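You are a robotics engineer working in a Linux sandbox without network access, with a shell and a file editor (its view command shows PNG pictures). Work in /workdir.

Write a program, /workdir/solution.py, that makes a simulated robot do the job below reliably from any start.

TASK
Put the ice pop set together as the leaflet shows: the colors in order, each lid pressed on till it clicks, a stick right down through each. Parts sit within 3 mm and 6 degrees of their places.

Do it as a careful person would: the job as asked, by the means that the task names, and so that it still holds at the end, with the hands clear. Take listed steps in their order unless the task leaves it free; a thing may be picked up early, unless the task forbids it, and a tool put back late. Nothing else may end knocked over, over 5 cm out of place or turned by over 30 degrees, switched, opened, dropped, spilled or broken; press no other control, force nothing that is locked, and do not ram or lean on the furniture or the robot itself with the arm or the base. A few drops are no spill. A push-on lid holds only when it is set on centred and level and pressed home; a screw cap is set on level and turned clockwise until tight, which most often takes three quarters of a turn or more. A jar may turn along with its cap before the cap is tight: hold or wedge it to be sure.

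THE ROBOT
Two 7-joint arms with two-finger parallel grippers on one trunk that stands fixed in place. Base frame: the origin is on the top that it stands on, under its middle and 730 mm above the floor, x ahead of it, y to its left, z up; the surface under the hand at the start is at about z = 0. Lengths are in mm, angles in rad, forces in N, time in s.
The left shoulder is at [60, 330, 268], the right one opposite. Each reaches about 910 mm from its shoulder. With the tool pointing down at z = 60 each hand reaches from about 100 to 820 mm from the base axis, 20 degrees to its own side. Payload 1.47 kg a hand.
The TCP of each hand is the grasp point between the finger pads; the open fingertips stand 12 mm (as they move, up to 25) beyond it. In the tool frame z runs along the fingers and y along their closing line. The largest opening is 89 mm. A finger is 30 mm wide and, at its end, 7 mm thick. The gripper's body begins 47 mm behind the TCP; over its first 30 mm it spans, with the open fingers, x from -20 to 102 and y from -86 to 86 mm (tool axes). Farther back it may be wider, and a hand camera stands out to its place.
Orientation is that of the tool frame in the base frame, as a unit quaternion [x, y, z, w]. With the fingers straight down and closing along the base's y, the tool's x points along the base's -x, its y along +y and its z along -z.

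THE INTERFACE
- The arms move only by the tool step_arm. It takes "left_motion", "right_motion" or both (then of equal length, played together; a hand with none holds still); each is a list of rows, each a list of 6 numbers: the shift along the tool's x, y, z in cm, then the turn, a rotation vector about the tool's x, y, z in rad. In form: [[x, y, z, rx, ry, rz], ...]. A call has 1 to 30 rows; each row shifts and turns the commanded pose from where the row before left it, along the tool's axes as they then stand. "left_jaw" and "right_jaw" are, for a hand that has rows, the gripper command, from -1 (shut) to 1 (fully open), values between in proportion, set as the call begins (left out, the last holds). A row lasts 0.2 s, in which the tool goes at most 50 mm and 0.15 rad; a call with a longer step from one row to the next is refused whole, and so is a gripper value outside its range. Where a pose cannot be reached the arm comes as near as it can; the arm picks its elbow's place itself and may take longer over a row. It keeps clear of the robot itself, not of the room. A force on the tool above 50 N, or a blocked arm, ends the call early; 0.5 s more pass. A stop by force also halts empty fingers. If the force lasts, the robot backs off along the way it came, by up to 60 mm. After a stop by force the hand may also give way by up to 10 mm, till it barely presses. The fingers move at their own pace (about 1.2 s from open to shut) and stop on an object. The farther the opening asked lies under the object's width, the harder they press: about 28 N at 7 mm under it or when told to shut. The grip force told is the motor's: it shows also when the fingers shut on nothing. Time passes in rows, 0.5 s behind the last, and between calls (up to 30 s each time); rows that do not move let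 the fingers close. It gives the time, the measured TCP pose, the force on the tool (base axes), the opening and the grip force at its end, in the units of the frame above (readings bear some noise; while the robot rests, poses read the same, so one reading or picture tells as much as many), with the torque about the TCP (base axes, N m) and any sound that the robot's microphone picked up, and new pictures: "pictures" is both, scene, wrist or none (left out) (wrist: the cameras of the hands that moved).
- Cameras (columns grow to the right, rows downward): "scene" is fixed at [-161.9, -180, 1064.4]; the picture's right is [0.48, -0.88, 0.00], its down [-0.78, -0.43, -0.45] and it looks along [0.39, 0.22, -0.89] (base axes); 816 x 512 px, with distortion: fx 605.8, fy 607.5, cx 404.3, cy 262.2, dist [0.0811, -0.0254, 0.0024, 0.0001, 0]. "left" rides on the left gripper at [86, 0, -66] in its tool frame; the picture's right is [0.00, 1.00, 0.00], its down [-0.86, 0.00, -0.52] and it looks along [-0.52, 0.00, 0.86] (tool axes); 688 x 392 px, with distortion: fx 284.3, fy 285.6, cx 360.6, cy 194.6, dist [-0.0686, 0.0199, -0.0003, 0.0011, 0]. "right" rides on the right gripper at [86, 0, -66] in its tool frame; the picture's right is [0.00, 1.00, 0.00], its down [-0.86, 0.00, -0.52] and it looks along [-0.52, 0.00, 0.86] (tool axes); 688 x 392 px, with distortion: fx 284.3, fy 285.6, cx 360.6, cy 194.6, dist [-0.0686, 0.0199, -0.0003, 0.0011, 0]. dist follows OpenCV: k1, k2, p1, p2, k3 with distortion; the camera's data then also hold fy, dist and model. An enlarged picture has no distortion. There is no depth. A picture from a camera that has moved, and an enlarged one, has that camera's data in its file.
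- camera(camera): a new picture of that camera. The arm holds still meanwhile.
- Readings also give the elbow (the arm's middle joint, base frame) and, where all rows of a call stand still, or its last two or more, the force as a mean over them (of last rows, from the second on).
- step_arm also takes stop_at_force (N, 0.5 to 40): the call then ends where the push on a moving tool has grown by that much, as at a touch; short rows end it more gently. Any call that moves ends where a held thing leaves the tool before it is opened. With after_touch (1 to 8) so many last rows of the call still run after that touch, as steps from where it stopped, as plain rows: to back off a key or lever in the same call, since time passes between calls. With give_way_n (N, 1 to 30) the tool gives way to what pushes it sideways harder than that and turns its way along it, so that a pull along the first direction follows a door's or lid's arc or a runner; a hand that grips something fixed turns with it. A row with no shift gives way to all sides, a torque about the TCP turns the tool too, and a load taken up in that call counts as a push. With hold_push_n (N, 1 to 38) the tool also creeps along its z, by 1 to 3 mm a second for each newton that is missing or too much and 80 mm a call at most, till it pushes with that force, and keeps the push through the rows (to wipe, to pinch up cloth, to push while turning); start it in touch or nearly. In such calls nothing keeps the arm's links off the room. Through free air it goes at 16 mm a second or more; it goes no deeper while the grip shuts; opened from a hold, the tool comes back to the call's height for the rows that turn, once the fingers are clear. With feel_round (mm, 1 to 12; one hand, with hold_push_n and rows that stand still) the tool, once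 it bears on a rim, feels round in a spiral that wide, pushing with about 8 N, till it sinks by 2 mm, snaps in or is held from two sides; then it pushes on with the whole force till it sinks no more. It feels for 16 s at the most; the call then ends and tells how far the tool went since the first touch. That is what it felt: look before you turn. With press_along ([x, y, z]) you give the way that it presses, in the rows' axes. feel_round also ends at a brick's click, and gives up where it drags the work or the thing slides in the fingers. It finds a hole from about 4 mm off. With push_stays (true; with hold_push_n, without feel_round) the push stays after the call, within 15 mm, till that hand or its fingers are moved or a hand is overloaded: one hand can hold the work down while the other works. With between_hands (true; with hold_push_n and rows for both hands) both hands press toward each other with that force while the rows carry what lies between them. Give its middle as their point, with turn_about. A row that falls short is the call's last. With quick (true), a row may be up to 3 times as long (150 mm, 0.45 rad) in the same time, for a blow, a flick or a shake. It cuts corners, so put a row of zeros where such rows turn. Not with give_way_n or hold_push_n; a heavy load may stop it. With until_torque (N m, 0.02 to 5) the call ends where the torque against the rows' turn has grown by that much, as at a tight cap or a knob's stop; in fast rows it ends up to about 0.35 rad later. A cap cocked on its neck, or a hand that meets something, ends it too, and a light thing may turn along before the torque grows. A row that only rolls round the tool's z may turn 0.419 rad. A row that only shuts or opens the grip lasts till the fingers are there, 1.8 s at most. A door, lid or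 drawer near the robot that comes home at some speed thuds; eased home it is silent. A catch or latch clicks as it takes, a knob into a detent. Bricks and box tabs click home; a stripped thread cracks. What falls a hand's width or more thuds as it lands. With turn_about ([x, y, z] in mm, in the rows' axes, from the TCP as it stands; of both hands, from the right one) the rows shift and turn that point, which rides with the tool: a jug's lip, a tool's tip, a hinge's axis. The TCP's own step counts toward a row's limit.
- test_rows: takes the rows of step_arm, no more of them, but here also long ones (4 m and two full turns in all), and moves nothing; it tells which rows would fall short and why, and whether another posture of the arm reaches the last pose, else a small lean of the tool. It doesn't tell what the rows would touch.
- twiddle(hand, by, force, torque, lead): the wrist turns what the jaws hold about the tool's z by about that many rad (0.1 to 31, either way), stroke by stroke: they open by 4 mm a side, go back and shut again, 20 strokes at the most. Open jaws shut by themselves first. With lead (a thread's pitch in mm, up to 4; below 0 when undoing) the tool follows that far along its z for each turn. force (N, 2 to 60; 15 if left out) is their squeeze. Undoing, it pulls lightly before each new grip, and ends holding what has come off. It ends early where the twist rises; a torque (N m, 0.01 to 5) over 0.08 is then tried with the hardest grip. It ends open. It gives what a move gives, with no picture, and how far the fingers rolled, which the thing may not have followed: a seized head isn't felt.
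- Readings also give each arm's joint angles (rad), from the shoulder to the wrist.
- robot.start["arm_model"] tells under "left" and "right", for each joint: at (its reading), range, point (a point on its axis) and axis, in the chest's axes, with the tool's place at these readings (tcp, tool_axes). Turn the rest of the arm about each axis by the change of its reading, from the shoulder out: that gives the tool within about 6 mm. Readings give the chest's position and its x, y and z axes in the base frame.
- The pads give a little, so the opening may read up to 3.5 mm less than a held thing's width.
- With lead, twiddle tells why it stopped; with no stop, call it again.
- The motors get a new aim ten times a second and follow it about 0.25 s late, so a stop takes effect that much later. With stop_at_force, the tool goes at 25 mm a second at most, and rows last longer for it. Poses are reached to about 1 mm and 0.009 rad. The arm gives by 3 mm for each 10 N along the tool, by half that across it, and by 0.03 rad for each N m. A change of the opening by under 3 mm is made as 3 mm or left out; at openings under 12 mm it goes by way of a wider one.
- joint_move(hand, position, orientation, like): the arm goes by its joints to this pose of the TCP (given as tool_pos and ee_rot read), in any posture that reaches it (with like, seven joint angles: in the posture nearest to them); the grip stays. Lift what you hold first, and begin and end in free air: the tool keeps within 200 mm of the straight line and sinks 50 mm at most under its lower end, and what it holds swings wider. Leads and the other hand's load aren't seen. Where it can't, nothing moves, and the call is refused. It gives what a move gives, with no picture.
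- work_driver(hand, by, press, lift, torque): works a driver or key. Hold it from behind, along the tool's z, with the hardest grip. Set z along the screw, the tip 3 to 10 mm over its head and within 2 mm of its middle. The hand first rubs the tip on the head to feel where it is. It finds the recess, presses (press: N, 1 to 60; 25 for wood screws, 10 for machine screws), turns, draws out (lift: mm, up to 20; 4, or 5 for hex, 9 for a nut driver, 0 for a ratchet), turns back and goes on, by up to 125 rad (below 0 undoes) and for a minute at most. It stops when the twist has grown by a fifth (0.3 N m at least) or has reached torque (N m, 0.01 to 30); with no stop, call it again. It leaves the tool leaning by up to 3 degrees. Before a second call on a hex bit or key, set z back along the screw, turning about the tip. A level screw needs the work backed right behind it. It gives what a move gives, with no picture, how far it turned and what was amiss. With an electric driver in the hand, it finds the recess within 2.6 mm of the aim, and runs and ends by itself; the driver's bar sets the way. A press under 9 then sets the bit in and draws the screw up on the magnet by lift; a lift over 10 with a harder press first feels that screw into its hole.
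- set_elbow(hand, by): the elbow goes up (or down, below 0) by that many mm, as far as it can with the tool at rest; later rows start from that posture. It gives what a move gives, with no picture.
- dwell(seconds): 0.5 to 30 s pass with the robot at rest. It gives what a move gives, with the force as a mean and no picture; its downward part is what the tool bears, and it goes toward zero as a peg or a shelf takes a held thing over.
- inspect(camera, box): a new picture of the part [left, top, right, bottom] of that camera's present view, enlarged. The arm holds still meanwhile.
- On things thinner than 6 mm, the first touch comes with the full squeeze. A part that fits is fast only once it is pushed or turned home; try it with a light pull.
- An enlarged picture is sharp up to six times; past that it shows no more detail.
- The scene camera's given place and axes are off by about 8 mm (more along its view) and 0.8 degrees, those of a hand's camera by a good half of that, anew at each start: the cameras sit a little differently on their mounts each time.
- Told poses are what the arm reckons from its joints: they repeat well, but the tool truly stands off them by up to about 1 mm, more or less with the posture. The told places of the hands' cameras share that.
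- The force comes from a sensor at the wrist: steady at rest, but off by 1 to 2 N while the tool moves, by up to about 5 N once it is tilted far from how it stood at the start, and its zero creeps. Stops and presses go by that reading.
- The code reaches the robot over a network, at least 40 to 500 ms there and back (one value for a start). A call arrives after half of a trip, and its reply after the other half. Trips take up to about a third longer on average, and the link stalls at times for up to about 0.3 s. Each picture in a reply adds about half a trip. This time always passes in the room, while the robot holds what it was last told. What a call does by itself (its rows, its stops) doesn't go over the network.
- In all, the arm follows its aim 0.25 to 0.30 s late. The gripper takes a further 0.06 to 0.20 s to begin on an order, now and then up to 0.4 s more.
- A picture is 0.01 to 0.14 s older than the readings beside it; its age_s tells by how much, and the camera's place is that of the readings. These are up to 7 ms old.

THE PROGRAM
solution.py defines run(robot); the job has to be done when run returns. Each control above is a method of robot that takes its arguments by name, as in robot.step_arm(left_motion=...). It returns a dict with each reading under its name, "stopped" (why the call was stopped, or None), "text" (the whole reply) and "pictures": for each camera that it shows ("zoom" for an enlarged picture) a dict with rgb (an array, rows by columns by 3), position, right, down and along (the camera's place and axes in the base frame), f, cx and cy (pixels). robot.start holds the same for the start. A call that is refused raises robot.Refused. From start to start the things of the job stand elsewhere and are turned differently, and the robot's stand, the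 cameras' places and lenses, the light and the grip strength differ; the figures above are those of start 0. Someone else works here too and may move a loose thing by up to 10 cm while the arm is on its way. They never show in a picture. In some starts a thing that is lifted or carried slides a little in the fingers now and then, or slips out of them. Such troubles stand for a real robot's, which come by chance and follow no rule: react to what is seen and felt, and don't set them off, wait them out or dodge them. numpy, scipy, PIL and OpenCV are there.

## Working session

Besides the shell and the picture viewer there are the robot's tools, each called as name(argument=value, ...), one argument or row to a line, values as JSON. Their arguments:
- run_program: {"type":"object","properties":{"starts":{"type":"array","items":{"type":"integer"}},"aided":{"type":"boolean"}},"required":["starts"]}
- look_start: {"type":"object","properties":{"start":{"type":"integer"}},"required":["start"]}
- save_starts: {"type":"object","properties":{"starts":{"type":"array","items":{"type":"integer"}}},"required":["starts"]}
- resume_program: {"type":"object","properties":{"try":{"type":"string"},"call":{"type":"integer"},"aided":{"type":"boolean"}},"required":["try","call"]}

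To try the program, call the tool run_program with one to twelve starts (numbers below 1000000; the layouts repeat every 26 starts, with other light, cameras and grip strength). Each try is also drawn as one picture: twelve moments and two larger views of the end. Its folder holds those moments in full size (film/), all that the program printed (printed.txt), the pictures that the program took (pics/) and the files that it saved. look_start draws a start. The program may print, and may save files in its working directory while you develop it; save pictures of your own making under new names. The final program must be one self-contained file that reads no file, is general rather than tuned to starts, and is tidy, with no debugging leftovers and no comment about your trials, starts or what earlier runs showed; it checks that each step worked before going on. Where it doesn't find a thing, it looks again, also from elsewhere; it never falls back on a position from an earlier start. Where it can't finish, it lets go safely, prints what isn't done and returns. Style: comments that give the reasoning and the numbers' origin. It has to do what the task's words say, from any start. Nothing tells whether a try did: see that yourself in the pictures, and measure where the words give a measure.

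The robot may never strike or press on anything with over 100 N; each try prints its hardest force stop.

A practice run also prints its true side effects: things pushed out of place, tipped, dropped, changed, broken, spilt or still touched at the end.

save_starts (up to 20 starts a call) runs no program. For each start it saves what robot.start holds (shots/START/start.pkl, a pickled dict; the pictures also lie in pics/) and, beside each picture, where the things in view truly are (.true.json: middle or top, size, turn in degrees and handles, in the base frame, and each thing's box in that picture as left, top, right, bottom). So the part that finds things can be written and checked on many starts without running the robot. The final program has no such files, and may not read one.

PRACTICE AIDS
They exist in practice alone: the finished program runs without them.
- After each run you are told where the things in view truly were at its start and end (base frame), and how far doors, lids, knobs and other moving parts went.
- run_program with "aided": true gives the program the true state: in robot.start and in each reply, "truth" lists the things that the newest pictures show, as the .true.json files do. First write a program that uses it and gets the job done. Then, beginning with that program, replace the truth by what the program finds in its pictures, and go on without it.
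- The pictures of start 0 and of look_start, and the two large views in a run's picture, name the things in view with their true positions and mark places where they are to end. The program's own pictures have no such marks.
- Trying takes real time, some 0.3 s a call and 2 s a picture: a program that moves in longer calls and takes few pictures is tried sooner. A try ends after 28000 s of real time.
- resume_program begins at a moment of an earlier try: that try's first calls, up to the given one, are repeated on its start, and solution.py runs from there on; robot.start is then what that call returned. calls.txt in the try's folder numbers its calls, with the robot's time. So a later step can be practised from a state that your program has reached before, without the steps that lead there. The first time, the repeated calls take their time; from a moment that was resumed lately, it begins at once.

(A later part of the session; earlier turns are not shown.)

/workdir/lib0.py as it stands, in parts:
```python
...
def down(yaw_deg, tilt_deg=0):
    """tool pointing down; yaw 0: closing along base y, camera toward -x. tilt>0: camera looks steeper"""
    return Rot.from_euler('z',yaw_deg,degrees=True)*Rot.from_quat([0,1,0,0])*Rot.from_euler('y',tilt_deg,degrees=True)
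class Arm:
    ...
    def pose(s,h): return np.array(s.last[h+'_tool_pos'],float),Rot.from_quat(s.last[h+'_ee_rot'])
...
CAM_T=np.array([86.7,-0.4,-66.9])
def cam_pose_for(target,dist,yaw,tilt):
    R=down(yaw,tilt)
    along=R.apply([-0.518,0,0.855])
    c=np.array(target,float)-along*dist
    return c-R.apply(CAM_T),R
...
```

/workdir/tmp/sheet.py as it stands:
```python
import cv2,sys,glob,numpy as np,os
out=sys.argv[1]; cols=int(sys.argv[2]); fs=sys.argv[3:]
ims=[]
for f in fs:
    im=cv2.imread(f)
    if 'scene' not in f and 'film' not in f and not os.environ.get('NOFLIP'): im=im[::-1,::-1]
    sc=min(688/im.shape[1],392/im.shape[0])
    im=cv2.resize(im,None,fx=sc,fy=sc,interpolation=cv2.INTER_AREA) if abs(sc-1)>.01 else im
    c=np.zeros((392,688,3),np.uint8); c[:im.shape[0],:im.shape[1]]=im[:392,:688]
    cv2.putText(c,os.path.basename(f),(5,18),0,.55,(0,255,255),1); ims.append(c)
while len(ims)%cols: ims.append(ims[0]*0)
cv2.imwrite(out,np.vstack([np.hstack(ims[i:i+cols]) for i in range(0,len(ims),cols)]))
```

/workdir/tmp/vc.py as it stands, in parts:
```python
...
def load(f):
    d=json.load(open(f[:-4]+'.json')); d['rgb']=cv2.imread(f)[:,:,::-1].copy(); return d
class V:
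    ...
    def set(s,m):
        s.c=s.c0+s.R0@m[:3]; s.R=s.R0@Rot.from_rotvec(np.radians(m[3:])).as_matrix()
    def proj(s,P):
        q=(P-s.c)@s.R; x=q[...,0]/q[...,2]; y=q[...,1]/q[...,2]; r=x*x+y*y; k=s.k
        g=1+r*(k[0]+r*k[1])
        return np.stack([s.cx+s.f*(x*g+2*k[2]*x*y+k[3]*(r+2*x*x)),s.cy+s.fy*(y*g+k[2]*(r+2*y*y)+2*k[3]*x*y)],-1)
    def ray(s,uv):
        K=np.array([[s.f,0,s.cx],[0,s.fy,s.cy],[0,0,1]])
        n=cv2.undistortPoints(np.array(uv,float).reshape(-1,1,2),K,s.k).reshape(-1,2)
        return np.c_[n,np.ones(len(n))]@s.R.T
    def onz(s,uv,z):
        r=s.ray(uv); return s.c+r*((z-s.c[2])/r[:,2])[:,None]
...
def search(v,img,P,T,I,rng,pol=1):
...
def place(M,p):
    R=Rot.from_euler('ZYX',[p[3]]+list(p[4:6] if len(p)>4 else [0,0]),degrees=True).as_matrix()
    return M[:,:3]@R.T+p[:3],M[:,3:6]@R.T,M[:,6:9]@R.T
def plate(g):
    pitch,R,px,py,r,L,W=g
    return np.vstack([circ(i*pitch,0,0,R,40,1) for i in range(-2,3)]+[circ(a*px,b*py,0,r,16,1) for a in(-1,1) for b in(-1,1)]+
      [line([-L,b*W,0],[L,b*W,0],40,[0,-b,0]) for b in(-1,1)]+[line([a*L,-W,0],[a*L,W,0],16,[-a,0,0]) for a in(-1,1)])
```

run_program(
  starts=[0],
  aided=true,
)

```text
start 0: the program ran to its end; ended at 10 s after 9 calls; force stops 0; side effects: none; picture: runs/008_start0/film.png
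truly, at the start (base frame, mm): drip tray middle [260.0, 24.0, 9.0], turned -84.0 degrees; end stand middle [331.0, 374.0, 41.0], turned 134.0 degrees; end stand middle [364.0, 298.0, 41.0], turned 67.0 degrees; rack plate middle [405.0, 1.0, 5.0], turned -95.0 degrees; red pop mold middle [450.0, 248.0, 40.0], turned 85.0 degrees; wooden stick middle [396.0, -209.0, 73.0], turned -77.0 degrees; orange pop mold middle [113.0, -6.0, 40.0], turned -36.0 degrees; wooden stick middle [404.0, -245.0, 73.0], turned -77.0 degrees; yellow pop mold middle [72.0, 193.0, 40.0], turned 96.0 degrees; wooden stick middle [412.0, -280.0, 73.0], turned -77.0 degrees; green pop mold middle [230.0, 307.0, 40.0], turned 94.0 degrees; wooden stick middle [420.0, -315.0, 73.0], turned -77.0 degrees; purple pop mold middle [79.0, 75.0, 40.0], turned -40.0 degrees; wooden stick middle [428.0, -350.0, 73.0], turned -77.0 degrees; red mold lid middle [262.0, -292.0, 12.0], turned -73.0 degrees; yellow mold lid middle [75.0, -197.0, 12.0], turned -99.0 degrees
truly, at the end (base frame, mm): drip tray middle [260.0, 24.0, 9.0], turned -84.0 degrees; end stand middle [331.0, 374.0, 41.0], turned 134.0 degrees; end stand middle [364.0, 298.0, 41.0], turned 67.0 degrees; rack plate middle [405.0, 1.0, 5.0], turned -95.0 degrees; red pop mold middle [450.0, 248.0, 40.0], turned 85.0 degrees; wooden stick middle [396.0, -209.0, 73.0], turned -77.0 degrees; orange pop mold middle [113.0, -6.0, 40.0], turned -36.0 degrees; wooden stick middle [404.0, -245.0, 73.0], turned -77.0 degrees; wooden stick middle [412.0, -280.0, 73.0], turned -77.0 degrees; green pop mold middle [230.0, 307.0, 40.0], turned 94.0 degrees; wooden stick middle [420.0, -315.0, 73.0], turned -77.0 degrees; wooden stick middle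 [428.0, -350.0, 73.0], turned -77.0 degrees; red mold lid middle [262.0, -292.0, 12.0], turned -73.0 degrees; yellow mold lid middle [75.0, -197.0, 12.0], turned -99.0 degrees; green mold lid middle [250.0, -190.0, 12.0], turned -67.0 degrees; purple mold lid middle [379.0, -460.0, 12.0], turned 47.0 degrees
the robot's body; short by 13.0 mm and 0.052 rad; another posture of the arm reaches the last pose)", 'pictures': {}}
t=8.1 left go [267.9   1.4 196.1] -> [356.3   1.  221.8] dR 23.38 F [0.3, 0.3, 0.1] gap 88.8 g 0.0 None
time_s: 8.1 | left_tool_pos: [356.3, 1.0, 221.8] | left_ee_rot: [0.001, 0.997, 0.001, -0.073] | left_joint angles: [-1.314, -1.616, 0.99, 1.908, 1.382, 2.278, 3.012] | left_elbow: [28.0, 34.9, 283.9] | left hand out of reach, approached as far as the arm can: row 3 (row 3: the arm would meet the robot's body; short by 13.0 mm and 0.052 rad) | left joints allow a turn about the tool's z of: [1.396, 0.0]
TEST {'stopped': None, 'text': 'left hand would fall short: row 1, 2 (row 1: joint 7 at its end (1 is at the shoulder); short by 7.0 mm and 0.017 rad; another posture of the arm reaches the last pose)', 'left hand would fall short': 'row 1, 2 (row 1: joint 7 at its end (1 is at the shoulder); short by 7.0 mm and 0.017 rad; another posture of the arm reaches the last pose)', 'pictures': {}}
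t=9.0 left go [3.989e+02 3.000e-01 1.725e+02] -> [373.2   1.3 202.7] dR 7.52 F [0.4, 0.0, 0.2] gap 88.8 g 0.0 None
time_s: 9.0 | left_tool_pos: [373.2, 1.3, 202.7] | left_ee_rot: [-0.035, 0.995, -0.002, -0.091] | left_joint angles: [-1.485, -1.789, 0.888, 1.88, 1.574, 2.464, 3.061] | left_elbow: [74.8, 34.0, 236.9] | left hand out of reach, approached as far as the arm can: row 1 (row 1: joint 7 at its end (1 is at the shoulder); short by 7.0 mm and 0.017 rad) | left joints allow a turn about the tool's z of: [6.109, 0.0]
TEST {'stopped': None, 'text': 'left hand would fall short: row 1, 2, 3, 4, 5, 6, 7, 8, 9 (row 1: joint 7 at its end (1 is at the shoulder); short by 8.0 mm and 0.122 rad; another posture of the arm reaches the last pose)', 'left hand would fall short': 'row 1, 2, 3, 4, 5, 6, 7, 8, 9 (row 1: joint 7 at its end (1 is at the shoulder); short by 8.0 mm and 0.122 rad; another posture of the arm reaches the last pose)', 'pictures': {}}
t=9.8 left go [400.7  -9.5 270.5] -> [373.1   1.2 202.3] dR 66.65 F [0.2, -0.1, 0.2] gap 88.8 g 0.1 None
time_s: 9.8 | left_tool_pos: [373.1, 1.2, 202.3] | left_ee_rot: [-0.034, 0.995, -0.004, -0.093] | left_joint angles: [-1.485, -1.787, 0.89, 1.88, 1.576, 2.466, 3.06] | left_elbow: [75.9, 33.9, 237.0] | left hand out of reach, approached as far as the arm can: row 1 (row 1: joint 7 at its end (1 is at the shoulder); short by 8.0 mm and 0.122 rad) | left joints allow a turn about the tool's z of: [6.109, 0.0]
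```

```bash
cd /workdir; cat >> lib0.py <<'E'
class Kin:
    def __init__(s,start,h):
        m=start['arm_model'][h]; s.q0=np.array(m['at']); s.rng=np.array(m['range']); o=np.array(start['chest position'],float)
        s.pt=np.array(m['point'])+o; s.ax=np.array(m['axis']); s.ax/=np.linalg.norm(s.ax,axis=1)[:,None]
        s.tcp=np.array(m['tcp'])+o; s.R=Rot.from_matrix(np.array(m['tool_axes']).T).as_matrix()
    def fk(s,q):
        R=np.eye(3); t=np.zeros(3); P=[];A=[]
        for i in range(7):
            P.append(R@s.pt[i]+t); A.append(R@s.ax[i])
            Ri=Rot.from_rotvec(s.ax[i]*(q[i]-s.q0[i])).as_matrix()
            t=t+R@(s.pt[i]-Ri@s.pt[i]); R=R@Ri
        return R@s.tcp+t,R@s.R,np.array(P),np.array(A)
    def ik(s,p,R):
        R=R.as_matrix()
        az=np.arctan2(*(p-s.pt[0])[1::-1])
        q=np.array([az*s.ax[0][2],0.1,0,1.8,0,1.2,0.])
        free=[0,1,3,4,5,6]
        p0,R0,_,_=s.fk(q); q[6]=np.arctan2((R0.T@R)[1,0],(R0.T@R)[0,0])*np.sign(s.ax[6]@s.R[:,2])
        for it in range(60):
            p0,R0,P,A=s.fk(q)
            e=np.r_[(p-p0)/300,Rot.from_matrix(R@R0.T).as_rotvec()]
            if abs(e).max()<1e-4: break
            J=np.c_[np.cross(A,p0-P)/300,A].T[:,free]
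            d=np.linalg.solve(J.T@J+1e-3*np.eye(6),J.T@e); q[free]+=d*min(1,.4/abs(d).max())
        q[6]=(q[6]+np.pi)%(2*np.pi)-np.pi
        return q,abs(e).max()<1e-3 and (q>s.rng[:,0]).all() and (q<s.rng[:,1]).all()
def jm(A,h,p,R):
    K=Kin(A.r.start,h); q,ok=K.ik(np.array(p,float),R)
    t0=A.last['time_s']
    try:
        A.last=A.r.joint_move(hand=h,position=[float(v) for v in p],orientation=[float(v) for v in R.as_quat()],like=[float(v) for v in np.clip(q,K.rng[:,0],K.rng[:,1])])
    except A.r.Refused as e:
        print('REFUSED',h,np.round(p),np.round(q,2),ok,e); return False
    print(f"jm {h} {np.round(p,1)} dt={A.last['time_s']-t0:.1f} err {np.round(A.pose(h)[0]-p,1)} dq {np.round(A.last[h+'_joint angles']-q,2)} q {np.round(q,2)} {ok} {A.last['stopped']}", [l for l in A.last['text'].split('\n') if not l.startswith(('left','right','chest','time'))])
    return True
E
cat > probe.py <<'E'
def run(robot):
    A=Arm(robot)
    def view(h,P,dist,yaw,tilt,w,jaw=None):
        p,R=cam_pose_for(P,dist,yaw,tilt)
        if not jm(A,h,p,R): return
        A.last=robot.dwell(seconds=0.8)
        if w: r=robot.inspect(camera=h,box=[int(360-w/2),int(195-w*.285),int(360+w/2),int(195+w*.285)])
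        else: robot.camera(camera=h)
    h='left'
    jm(A,'right',[380,-420,330],down(-60,0))
    pl=[405,1,10]
    for dist,yaw,tilt,w in [(330,0,25,330),(330,0,-15,330),(260,10,15,400),(360,70,20,450),(360,120,20,450)]:
        view(h,pl,dist,yaw,tilt,w)
    P=[364,298,45]
    view(h,P,240,67,25,180); view(h,P,240,67,-15,200); view(h,P,240,157,-15,200);  view(h,P,240,110,0,200)
    P=[450,248,42]
    view(h,P,240,90,30,130); view(h,P,240,40,0,180); view(h,P,280,10,-30,170)
    view(h,[560,150,100],400,60,0,0)
    view(h,[600,100,100],430,90,-10,0)
    view(h,[300,100,0],500,90,28,0)
    view(h,[50,0,0],480,90,28,0)
    view(h,[0,0,50],400,130,0,0)
    view(h,[0,0,50],400,180,0,0)
    view(h,[0,0,50],400,220,0,0)
E
cat lib0.py probe.py > solution.py; python3 - <<'E'
exec(open('/workdir/lib0.py').read())
d=pickle.load(open('/workdir/shots/0/start.pkl','rb'))
np.set_printoptions(precision=2,suppress=True)
for h in ['left','right']:
    K=Kin(d,h); print(K.fk(np.zeros(7)))
    for p in ([400,0,200],[300,300,50]):
        print(K.ik(np.array(p,float),down(0)))
E
```

```text
(array([ -40.97,  330.01, 1150.47]), array([[-1., -0., -0.],
       [ 0., -1., -0.],
       [-0., -0.,  1.]]), array([[  60.  ,  330.  ,  268.  ],
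       [  60.  ,  330.  ,  268.  ],
       [  60.04,  330.  ,  561.02],
       [ 112.49,  329.98,  561.07],
       [  34.95,  330.01,  903.64],
       [  34.95,  330.01,  903.64],
       [ -40.99,  330.03, 1000.67]]), array([[ 0.,  0., -1.],
       [ 0.,  1.,  0.],
       [ 0.,  0., -1.],
       [ 0.,  1.,  0.],
       [-0.,  0., -1.],
       [ 0.,  1.,  0.],
       [ 0.,  0., -1.]]))
(array([ 0.77,  0.04,  0.  ,  2.07,  0.  ,  1.02, -2.37]), np.True_)
(array([ 0.12, -0.41,  0.  ,  3.04,  0.  ,  0.51, -3.02]), np.True_)
(array([ -41.26, -329.92, 1150.29]), array([[-1., -0., -0.],
       [ 0., -1.,  0.],
       [-0.,  0.,  1.]]), array([[  60.  , -330.  ,  268.  ],
       [  60.  , -330.  ,  268.  ],
       [  59.95, -329.99,  561.03],
       [ 112.47, -330.02,  561.01],
       [  34.91, -329.97,  903.48],
       [  34.91, -329.97,  903.48],
       [ -41.17, -329.97, 1000.49]]), array([[ 0.,  0.,  1.],
       [ 0.,  1.,  0.],
       [-0.,  0.,  1.],
       [ 0.,  1.,  0.],
       [-0., -0.,  1.],
       [ 0.,  1.,  0.],
       [-0.,  0.,  1.]]))
(array([ 0.77,  0.04,  0.  ,  2.07,  0.  ,  1.02, -2.37]), np.True_)
(array([ 1.21,  0.91,  0.  ,  1.19,  0.  ,  1.03, -1.93]), np.True_)
```

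run_program(
  starts=[0],
  aided=true,
)

```text
start 0: the program ran to its end; ended at 68 s after 56 calls; force stops 0; side effects: none; picture: runs/009_start0/film.png
truly, at the start (base frame, mm): drip tray middle [260.0, 24.0, 9.0], turned -84.0 degrees; end stand middle [331.0, 374.0, 41.0], turned 134.0 degrees; end stand middle [364.0, 298.0, 41.0], turned 67.0 degrees; rack plate middle [405.0, 1.0, 5.0], turned -95.0 degrees; red pop mold middle [450.0, 248.0, 40.0], turned 85.0 degrees; wooden stick middle [396.0, -209.0, 73.0], turned -77.0 degrees; orange pop mold middle [113.0, -6.0, 40.0], turned -36.0 degrees; wooden stick middle [404.0, -245.0, 73.0], turned -77.0 degrees; yellow pop mold middle [72.0, 193.0, 40.0], turned 96.0 degrees; wooden stick middle [412.0, -280.0, 73.0], turned -77.0 degrees; green pop mold middle [230.0, 307.0, 40.0], turned 94.0 degrees; wooden stick middle [420.0, -315.0, 73.0], turned -77.0 degrees; purple pop mold middle [79.0, 75.0, 40.0], turned -40.0 degrees; wooden stick middle [428.0, -350.0, 73.0], turned -77.0 degrees; red mold lid middle [262.0, -292.0, 12.0], turned -73.0 degrees; yellow mold lid middle [75.0, -197.0, 12.0], turned -99.0 degrees
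truly, at the end (base frame, mm): drip tray middle [260.0, 24.0, 9.0], turned -84.0 degrees; end stand middle [364.0, 298.0, 41.0], turned 67.0 degrees; rack plate middle [405.0, 1.0, 5.0], turned -95.0 degrees; red pop mold middle [450.0, 248.0, 40.0], turned 85.0 degrees; wooden stick middle [396.0, -209.0, 73.0], turned -77.0 degrees; orange pop mold middle [113.0, -6.0, 40.0], turned -36.0 degrees; wooden stick middle [404.0, -245.0, 73.0], turned -77.0 degrees; yellow pop mold middle [72.0, 193.0, 40.0], turned 96.0 degrees; wooden stick middle [412.0, -280.0, 73.0], turned -77.0 degrees; green pop mold middle [230.0, 307.0, 40.0], turned 94.0 degrees; wooden stick middle [420.0, -315.0, 73.0], turned -77.0 degrees; purple pop mold middle [79.0, 75.0, 40.0], turned -40.0 degrees; wooden stick middle [428.0, -350.0, 73.0], turned -77.0 degrees; red mold lid middle [262.0, -292.0, 12.0], turned -73.0 degrees; orange mold lid middle [159.0, -413.0, 12.0], turned 32.0 degrees; yellow mold lid middle [75.0, -197.0, 12.0], turned -99.0 degrees
-9.5 270.5] dt=1.9 err [ 0.3 -0.4  0.2] dq [ 0.1  -0.   -0.1   0.   -0.01 -0.01  0.01] q [ 0.64 -0.07  0.    2.05  0.38  1.09 -1.44] True None []
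jm left [410.3  -9.  270.5] dt=2.0 err [ 0.3 -0.1  0.3] dq [-0.04 -0.    0.04  0.    0.01 -0.   -0.01] q [ 0.73 -0.19  0.    2.24  0.15  0.77 -0.41] True None []
jm left [373.1 320.6 186.2] dt=3.0 err [-0.3  0.5  0.1] dq [ 0. -0. -0.  0. -0.  0. -0.] q [-0.22 -0.29  0.    2.47  0.37  1.25 -2.36] True None []
jm left [335.4 231.8 168.9] dt=2.1 err [-0.1 -0.4  0.1] dq [-0.01  0.    0.01 -0.    0.    0.    0.  ] q [ 0.52 -0.53  0.    2.72 -0.31  1.01 -1.28] True None []
jm left [430.2 269.4 168.9] dt=2.1 err [-0.3  0.2 -0.7] dq [ 0.03  0.   -0.03 -0.   -0.    0.    0.  ] q [ 0.19 -0.04  0.    2.23 -0.06  1.21 -0.18] True None []
jm left [376.5 262.5 183.3] dt=1.8 err [-0.3 -0.  -0.1] dq [ 0.01 -0.   -0.    0.   -0.   -0.    0.  ] q [ 0.21 -0.45  0.    2.61  0.    0.99 -1.01] True None []
jm left [449.6 284.6 180.6] dt=2.1 err [0.3 0.3 0.2] dq [ 0.01  0.   -0.01 -0.   -0.    0.   -0.  ] q [-0.15 -0.14  0.    2.39  0.6   1.07 -2.06] True None []
jm left [420.9 224.1 180.3] dt=1.6 err [-0.4 -0.4  0. ] dq [ 0. -0.  0. -0. -0.  0.  0.] q [ 0.29 -0.25  0.    2.45  0.    0.95 -2.16] True None []
jm left [315.2 224.6 162.2] dt=1.8 err [ 0.2 -0.1 -0.1] dq [ 0.01 -0.   -0.02  0.   -0.02  0.    0.01] q [ 0.6  -1.01  0.    3.12 -0.56  0.72 -2.01] True None []
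jm left [499.4  45.8 375.1] dt=2.8 err [ 0.2 -0.5 -0.4] dq [-0.03  0.    0.03 -0.   -0.01  0.    0.01] q [ 0.57  0.18  0.    1.4   0.    1.56 -1.52] True None []
REFUSED left [600. -86. 373.] [ 0.71  0.99  0.    0.2  -0.13  2.04 -0.91] False it found no way there; nothing moved
jm left [299.6 117.2 399.3] dt=2.1 err [-0.3  0.2  0. ] dq [ 0.02 -0.01 -0.01  0.   -0.01 -0.01  0.01] q [ 0.41 -0.73  0.    2.29  0.45  1.4  -1.2 ] True None []
jm left [ 49.6  18.3 379.3] dt=2.2 err [-0.7 -0.2 -0.2] dq [-0.04 -0.    0.03  0.    0.03 -0.   -0.02] q [ 1.62 -0.97  0.    2.52 -0.03  1.1   0.05] True None []
jm left [ 77.1 -92.6 325.1] dt=1.7 err [ 0.3 -0.2 -0.5] dq [-0.06  0.    0.05 -0.    0.01  0.   -0.01] q [ 1.53 -0.19  0.    1.97  0.    1.37  0.66] True None []
jm left [120.5  -0.4 325.1] dt=1.7 err [-0.   0.7  0.1] dq [-0.07 -0.    0.05  0.    0.03  0.   -0.03] q [ 1.39 -0.49  0.    2.22  0.    1.41  1.39] True None []
jm left [ 92.6  77.1 325.1] dt=1.7 err [-0.1  0.2 -0.2] dq [-0.08 -0.    0.05  0.    0.04  0.   -0.04] q [ 1.44 -0.77  0.    2.4   0.    1.51  2.14] True None []
```

```bash
cd /workdir; P=runs/009_start0/pics; ls $P/*.png | xargs -n1 basename | tr '\n' ' '; NOFLIP=1 python3 tmp/sheet.py tmp/a.png 3 $(ls $P/*.png | sed -n '9,20p')
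```

```text
000_left.png 000_right.png 000_scene.png 005_zoom.png 008_zoom.png 012_zoom.png 015_zoom.png 019_zoom.png 023_zoom.png 026_zoom.png 030_zoom.png 033_zoom.png 037_zoom.png 040_zoom.png 044_zoom.png 048_left.png 052_left.png 056_left.png 059_left.png 063_left.png 066_left.png 
```

View /workdir/tmp/a.png

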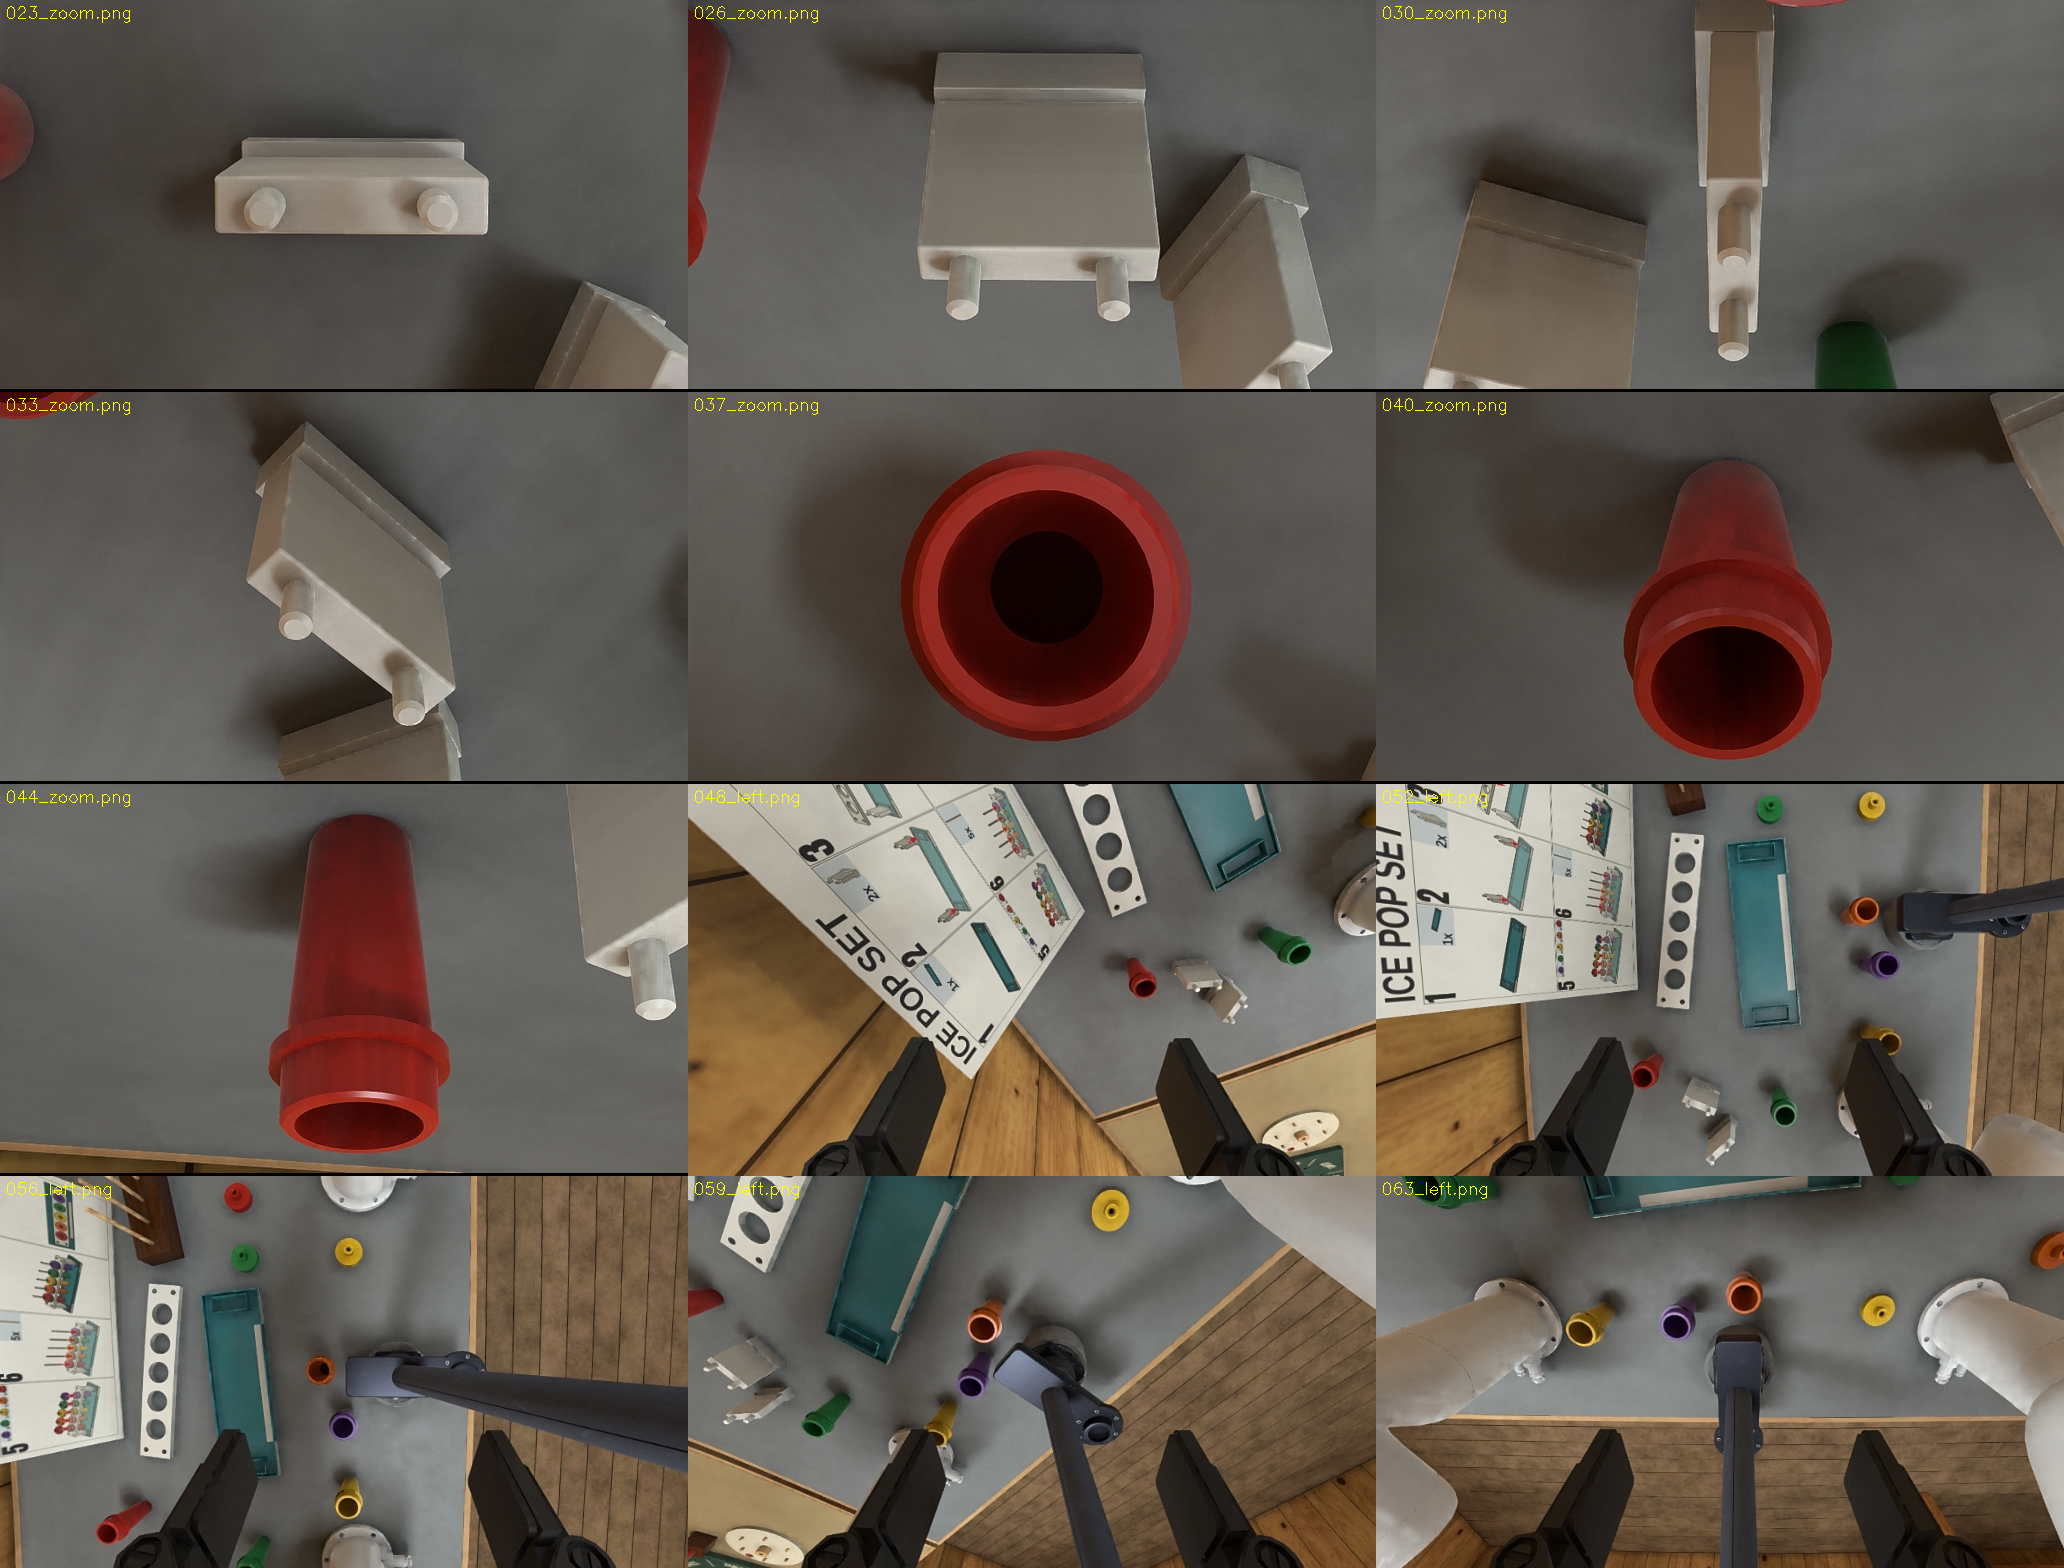

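```bash
cd /workdir; cat > tmp/cal1.py <<'E'
import sys; sys.path.insert(0,'tmp')
from vc import *
D='runs/009_start0/pics/'
vs=[V(load(D+f+'_zoom.png')) for f in ['005','008','012','015','019']]
g=np.array([50,18.23,138,17,4.19,150,28.13])
obs=[]
for v in vs:
    p=np.array([405,1,10,-95.6,0,0.])
    for rng in (16,12,8,4,3,2):
        M=plate(g); P,T,I=place(M,p); e,n,w=search(v,v.gray,P,T,I,rng); k=w>3
        p=least_squares(lambda q:((v.proj(place(M,q)[0])-e)*n).sum(1)[k],p,loss='cauchy',f_scale=rng/4).x
    obs.append([e,n,k,p])
def res(x):
    out=[]
    for v,o in list(zip(vs,obs))[:10]:
        v.set(x[:6]); out.append(((v.proj(place(plate(g),x[6:12])[0])-o[0])*o[1]).sum(1)[o[2]])
    return np.concatenate(out)
r=least_squares(res,np.r_[np.zeros(6),405,1,10,-95,0,0],loss='cauchy',f_scale=.5); print(r.x,np.median(abs(r.fun)))
mL=r.x[:6]; mR=np.array([1.787,-1.951,2.049,-0.187,-0.309,0.497])
def tri(D,m,obs):
    A=np.zeros((3,3));b=np.zeros(3); vv=[]
    for f,uv in obs:
        v=V(load(D+f+'.png'),m); d=v.ray([uv])[0]; d/=np.linalg.norm(d); N=np.eye(3)-np.outer(d,d); A+=N;b+=N@v.c; vv.append((v,uv))
    P=np.linalg.solve(A,b); return P,np.array([np.linalg.norm(v.proj(P)-uv) for v,uv in vv])
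def loc(P,o,yaw): return Rot.from_euler('z',-yaw,degrees=True).apply(P-o)
o=np.array([364,298,0]);
T=lambda *a: (lambda r:(loc(r[0],o,67),r[1]))(tri(D,mL,a))
print('peg top',T(('023_zoom',(263,214)),('026_zoom',(274,313)),('033_zoom',(296,627-392))))
print('peg top',T(('023_zoom',(439,216)),('026_zoom',(426,314)),('033_zoom',(408,714-392))))
print('body top corner',T(('023_zoom',(216,178)),('026_zoom',(231,247)),('033_zoom',(279,549-392))))
print('body top corner',T(('023_zoom',(488,178)),('026_zoom',(472,248)),('033_zoom',(455,686-392))))
print('body top corner',T(('023_zoom',(216,233)),('026_zoom',(233,279)),('033_zoom',(247,579-392))))
print('foot top',T(('023_zoom',(242,141)),('026_zoom',(247,88)),('033_zoom',(305,442-392))))
print('foot top',T(('023_zoom',(464,143)),('026_zoom',(457,89)),('033_zoom',(451,566-392))))
print('foot bot',V(load(D+'026_zoom.png'),mL).onz([[250,53],[453,54]],0.3)-0,loc(V(load(D+'026_zoom.png'),mL).onz([[250,53],[453,54]],0.3),o,67))
print('easel bottom left',tri(D,mL,[('048_left',(396,127)),('052_left',(262,205))]))
print('easel top left',tri(D,mL,[('048_left',(284,294)),('052_left',(0,234))]))
print('mast front corners',tri(D,mL,[('056_left',(348,182)),('059_left',(328,163)),('063_left',(392,160))]),tri(D,mL,[('056_left',(348,220)),('059_left',(306,196)),('063_left',(340,160))]))
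print('mast back',tri(D,mL,[('052_left',(656,133)),('059_left',(431,263))]))
D2='runs/006_start0/pics/'
o=np.array([260,24,0]);
T=lambda *a: (lambda r:(loc(r[0],o,-84),r[1]))(tri(D2,mR,a))
print('socket outer top',T(('064_zoom',(265,53)),('067_zoom',(256,73)),('071_zoom',(414,56))))
print('socket outer top',T(('064_zoom',(408,38)),('067_zoom',(409,60)),('071_zoom',(497,146))))
print('socket outer top',T(('064_zoom',(297,376)),('067_zoom',(302,336)),('071_zoom',(210,260))))
print('socket outer top',T(('064_zoom',(435,363)),('067_zoom',(431,326)),('071_zoom',(294,329))))
print('rim corner',T(('067_zoom',(476,361)),('071_zoom',(272,380))))
print('strip corner',T(('064_zoom',(142,49)),('067_zoom',(123,36))))
print('socket2',T(('074_zoom',(247,439-392)),('078_zoom',(243,449-392)),('082_zoom',(402,433-392))))
print('socket2',T(('074_zoom',(419,752-392)),('078_zoom',(421,706-392)),('082_zoom',(282,715-392))))
print('rim corner',T(('078_zoom',(263,762-392)),('082_zoom',(116,658-392))))
o=np.array([412,-280,0])
v=V(load(D2+'103_zoom.png'),mR)
for z in (30,35,40): print(z,loc(v.onz([[164,1367-1176],[222,1356-1176],[285,1343-1176],[348,1329-1176],[413,1316-1176],[106,1333-1176],[150,1418-1176],[457,1358-1176],[443,1258-1176]],z),o,-77).round(1).tolist())
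print(loc(v.onz([[173,1497-1176],[257,1480-1176],[345,1465-1176],[436,1448-1176]],140),o,-77))
np.save('tmp/m0.npy',np.array([mL,mR]))
E
python3 tmp/cal1.py
```

```text
[  0.83   -0.635  -1.708  -0.025  -0.482  -0.287 403.81    0.779  10.644 -95.243   0.132   0.17 ] 0.18551503940516734
peg top (array([ -1.705, -16.802,  83.109]), array([1.59 , 2.247, 3.473]))
peg top (array([-1.355, 17.004, 82.872]), array([1.551, 2.7  , 2.984]))
body top corner (array([ -7.063, -27.416,  68.687]), array([1.394, 1.829, 1.831]))
body top corner (array([-7.239, 27.919, 68.376]), array([0.881, 2.786, 2.917]))
body top corner (array([  3.946, -27.666,  68.998]), array([2.17 , 1.981, 3.777]))
foot top (array([-11.669, -27.515,  17.533]), array([1.553, 1.939, 2.235]))
foot top (array([-11.325,  27.964,  16.742]), array([1.211, 2.336, 3.099]))
foot bot [[385.942 278.486   0.3  ]
 [334.148 300.498   0.3  ]] [[ -9.39  -27.823   0.3  ]
 [ -9.365  28.454   0.3  ]]
easel bottom left (array([481.382, 119.239,   1.955]), array([0.066, 0.059]))
easel top left (array([629.339, 121.406, 265.493]), array([0.321, 0.521]))
mast front corners (array([ 73.746, -28.541,  95.557]), array([4.078, 2.374, 4.495])) (array([70.893, 27.335, 91.52 ]), array([0.71 , 0.66 , 1.211]))
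mast back (array([-129.501,    2.67 ,   94.603]), array([0.567, 0.433]))
socket outer top (array([-125.491,  -30.604,   17.64 ]), array([4.843, 4.884, 8.2  ]))
socket outer top (array([-152.11 ,  -29.657,   18.065]), array([1.656, 2.425, 2.765]))
socket outer top (array([-124.929,   31.021,   20.208]), array([1.589, 1.19 , 1.469]))
socket outer top (array([-150.904,   31.941,   19.39 ]), array([0.982, 0.513, 0.685]))
rim corner (array([-159.458,   49.739,   12.405]), array([0.593, 0.536]))
strip corner (array([-100.898,  -33.35 ,    5.628]), array([0.705, 0.758]))
socket2 (array([150.966, -32.894,  16.68 ]), array([ 4.16 ,  7.973, 10.187]))
socket2 (array([125.09 ,  30.183,  19.015]), array([0.635, 1.453, 0.934]))
rim corner (array([160.162,  47.05 ,  13.905]), array([0.016, 0.016]))
30 [[70.8, -1.3, 30.0], [36.0, -0.4, 30.0], [-1.1, -0.0, 30.0], [-37.4, -0.3, 30.0], [-73.6, 0.2, 30.0], [93.3, -29.3, 30.0], [93.5, 30.5, 30.0], [-93.2, 32.2, 30.0], [-94.3, -28.7, 30.0]]
35 [[68.3, -3.8, 35.0], [34.1, -2.9, 35.0], [-2.4, -2.6, 35.0], [-38.0, -2.9, 35.0], [-73.5, -2.3, 35.0], [90.3, -31.3, 35.0], [90.5, 27.4, 35.0], [-92.8, 29.1, 35.0], [-93.9, -30.7, 35.0]]
40 [[65.8, -6.3, 40.0], [32.2, -5.4, 40.0], [-3.6, -5.1, 40.0], [-38.6, -5.4, 40.0], [-73.4, -4.8, 40.0], [87.4, -33.3, 40.0], [87.6, 24.3, 40.0], [-92.4, 26.0, 40.0], [-93.4, -32.7, 40.0]]
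[[ 36.105   1.609 140.   ]
 [  0.256   0.862 140.   ]
 [-35.402   1.494 140.   ]
 [-71.06    1.402 140.   ]]
```

```bash
cd /workdir; cat > probe.py <<'E'
def run(robot):
    A=Arm(robot); out=[]
    side={'left':1,'right':-1}
    rows={}
    for h in side:
        p,R=A.pose(h); dz=max(0,340-p[2])
        rows[h+'_motion']=[[0,0,-dz/50,0,0,0]]*5; rows[h+'_jaw']=-0.8
    A.last=robot.step_arm(**rows)
    def station(h,r,az,z=480,tilt=31):
        az*=side[h]
        c=np.array([60+r*np.cos(np.radians(az)),330*side[h]+r*np.sin(np.radians(az)),z])
        R=down(az+180,tilt)
        return c-R.apply(CAM_T),R
    def snap(h,*a):
        if not jm(A,h,*station(h,*a)): return
        r=robot.camera(camera=h)
        out.append(dict(hand=h,a=a,pic=r['pictures'][h],truth=r.get('truth'),last={k:v for k,v in A.last.items() if k not in('pictures','truth','text')}))
    order=sorted(side,key=lambda h:-side[h]*A.pose(h)[0][1])
    for h in order: snap(h,380,65)
    for h in order:
        for a in [(400,20),(400,-22),(380,-62),(560,-35,450),(560,10,450),(330,-125,450),(380,65)]:
            if a==(380,65): jm(A,h,*station(h,*a))
            else: snap(h,*a)
    pickle.dump(out,open('survey.pkl','wb'))
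E
cat lib0.py probe.py > solution.py
```

```text
(no output)
```

run_program(
  starts=[6],
  aided=true,
)

```text
start 6: the program ran to its end; ended at 42 s after 31 calls; force stops 4, the hardest at 54 N; side effects: pressed on porch siding with the arm or base; picture: runs/010_start6/film.png
truly, at the start (base frame, mm): drip tray middle [244.0, -138.0, 9.0], turned -50.0 degrees; end stand middle [-118.0, 86.0, 41.0], turned 8.0 degrees; end stand middle [54.0, -137.0, 41.0], turned 163.0 degrees; rack plate middle [358.0, -60.0, 5.0], turned -34.0 degrees; red pop mold middle [212.0, 104.0, 40.0], turned -100.0 degrees; wooden stick middle [506.0, -227.0, 73.0], turned -28.0 degrees; orange pop mold middle [223.0, -337.0, 40.0], turned 158.0 degrees; wooden stick middle [538.0, -245.0, 73.0], turned -28.0 degrees; yellow pop mold middle [89.0, 74.0, 40.0], turned 80.0 degrees; wooden stick middle [570.0, -262.0, 73.0], turned -28.0 degrees; green pop mold middle [128.0, -240.0, 40.0], turned -59.0 degrees; wooden stick middle [601.0, -279.0, 73.0], turned -28.0 degrees; purple pop mold middle [92.0, 196.0, 40.0], turned 8.0 degrees; wooden stick middle [633.0, -296.0, 73.0], turned -28.0 degrees; red mold lid middle [469.0, -372.0, 12.0], turned -43.0 degrees; orange mold lid middle [317.0, -541.0, 12.0], turned 121.0 degrees
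truly, at the end (base frame, mm): drip tray middle [244.0, -138.0, 9.0], turned -50.0 degrees; end stand middle [-118.0, 86.0, 41.0], turned 8.0 degrees; end stand middle [54.0, -137.0, 41.0], turned 163.0 degrees; rack plate middle [358.0, -60.0, 5.0], turned -34.0 degrees; red pop mold middle [212.0, 104.0, 40.0], turned -100.0 degrees; wooden stick middle [506.0, -227.0, 73.0], turned -28.0 degrees; orange pop mold middle [223.0, -337.0, 40.0], turned 158.0 degrees; wooden stick middle [538.0, -245.0, 73.0], turned -28.0 degrees; yellow pop mold middle [89.0, 74.0, 40.0], turned 80.0 degrees; wooden stick middle [570.0, -262.0, 73.0], turned -28.0 degrees; green pop mold middle [128.0, -240.0, 40.0], turned -59.0 degrees; wooden stick middle [601.0, -279.0, 73.0], turned -28.0 degrees; purple pop mold middle [92.0, 196.0, 40.0], turned 8.0 degrees; wooden stick middle [633.0, -296.0, 73.0], turned -28.0 degrees; red mold lid middle [469.0, -372.0, 12.0], turned -43.0 degrees; orange mold lid middle [317.0, -541.0, 12.0], turned 121.0 degrees
s limit at 51 N (the readings are from after the stop); the commanded pose is now the measured one ['stops so far: 2, the hardest at 54 N', 'stopped (left hand): the force on the tool passed its limit at 51 N (the readings are from after the stop); the commanded pose is now the measured one']
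jm left [393.8 194.7 378. ] dt=2.8 err [-0.5 -0.2 -0.1] dq [-0.01 -0.    0.01  0.    0.    0.   -0.  ] q [ 0.39 -0.83  0.    2.49 -0.    0.94  0.  ] True None ['stops so far: 2, the hardest at 54 N']
jm left [219.3  29.5 378. ] dt=1.9 err [-0.6 -0.1  0.2] dq [-0.02 -0.    0.02 -0.    0.02  0.   -0.02] q [ 1.08 -0.9   0.    2.53 -0.    0.98  0.  ] True None ['stops so far: 2, the hardest at 54 N']
jm left [485.8  31.3 348. ] dt=1.6 err [ 0.7  0.7 -0.5] dq [-0.    0.   -0.   -0.    0.01  0.   -0.01] q [ 0.61 -0.25  0.    2.17 -0.    0.68  0.  ] True None ['stops so far: 2, the hardest at 54 N']
jm left [572.3 419.9 348. ] dt=1.5 err [ -29.7 -281.5    0.5] dq [ 0.55 -0.    0.01  0.   -0.01 -0.    0.01] q [-0.17 -0.25  0.    2.17 -0.    0.68  0.  ] True stopped (left hand): the force on the tool passed its limit at 50 N (the readings are from after the stop); the commanded pose is now the measured one ['stops so far: 3, the hardest at 54 N', 'stopped (left hand): the force on the tool passed its limit at 50 N (the readings are from after the stop); the commanded pose is now the measured one']
jm left [-106.7   92.6  348. ] dt=4.1 err [137.7 -81.1  26.6] dq [-0.65  0.18  0.11 -0.16  0.05  0.02 -0.15] q [ 2.18 -1.14  0.    2.7  -0.    1.04  0.  ] True stopped (left hand): the arm was blocked (forearm on something outside); the commanded pose is now the measured one ['the left forearm leant on something, up to 162 N', 'hardest press of base, trunk or arm so far: 162 N', 'stops so far: 4, the hardest at 54 N', 'stopped (left hand): the arm was blocked (forearm on something outside); the commanded pose is now the measured one']
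jm left [204.1 638.1 378. ] dt=2.9 err [ 107.6 -242.6  -27.1] dq [ 0.98 -0.05  0.29  0.02 -0.38  0.42 -1.1 ] q [-1.13 -0.9   0.    2.53 -0.    0.98  0.  ] True stopped (left hand): the force on the tool passed its limit at 50 N (the readings are from after the stop); the commanded pose is now the measured one ['hardest press of base, trunk or arm so far: 162 N', 'stops so far: 5, the hardest at 54 N', 'stopped (left hand): the force on the tool passed its limit at 50 N (the readings are from after the stop); the commanded pose is now the measured one']
```

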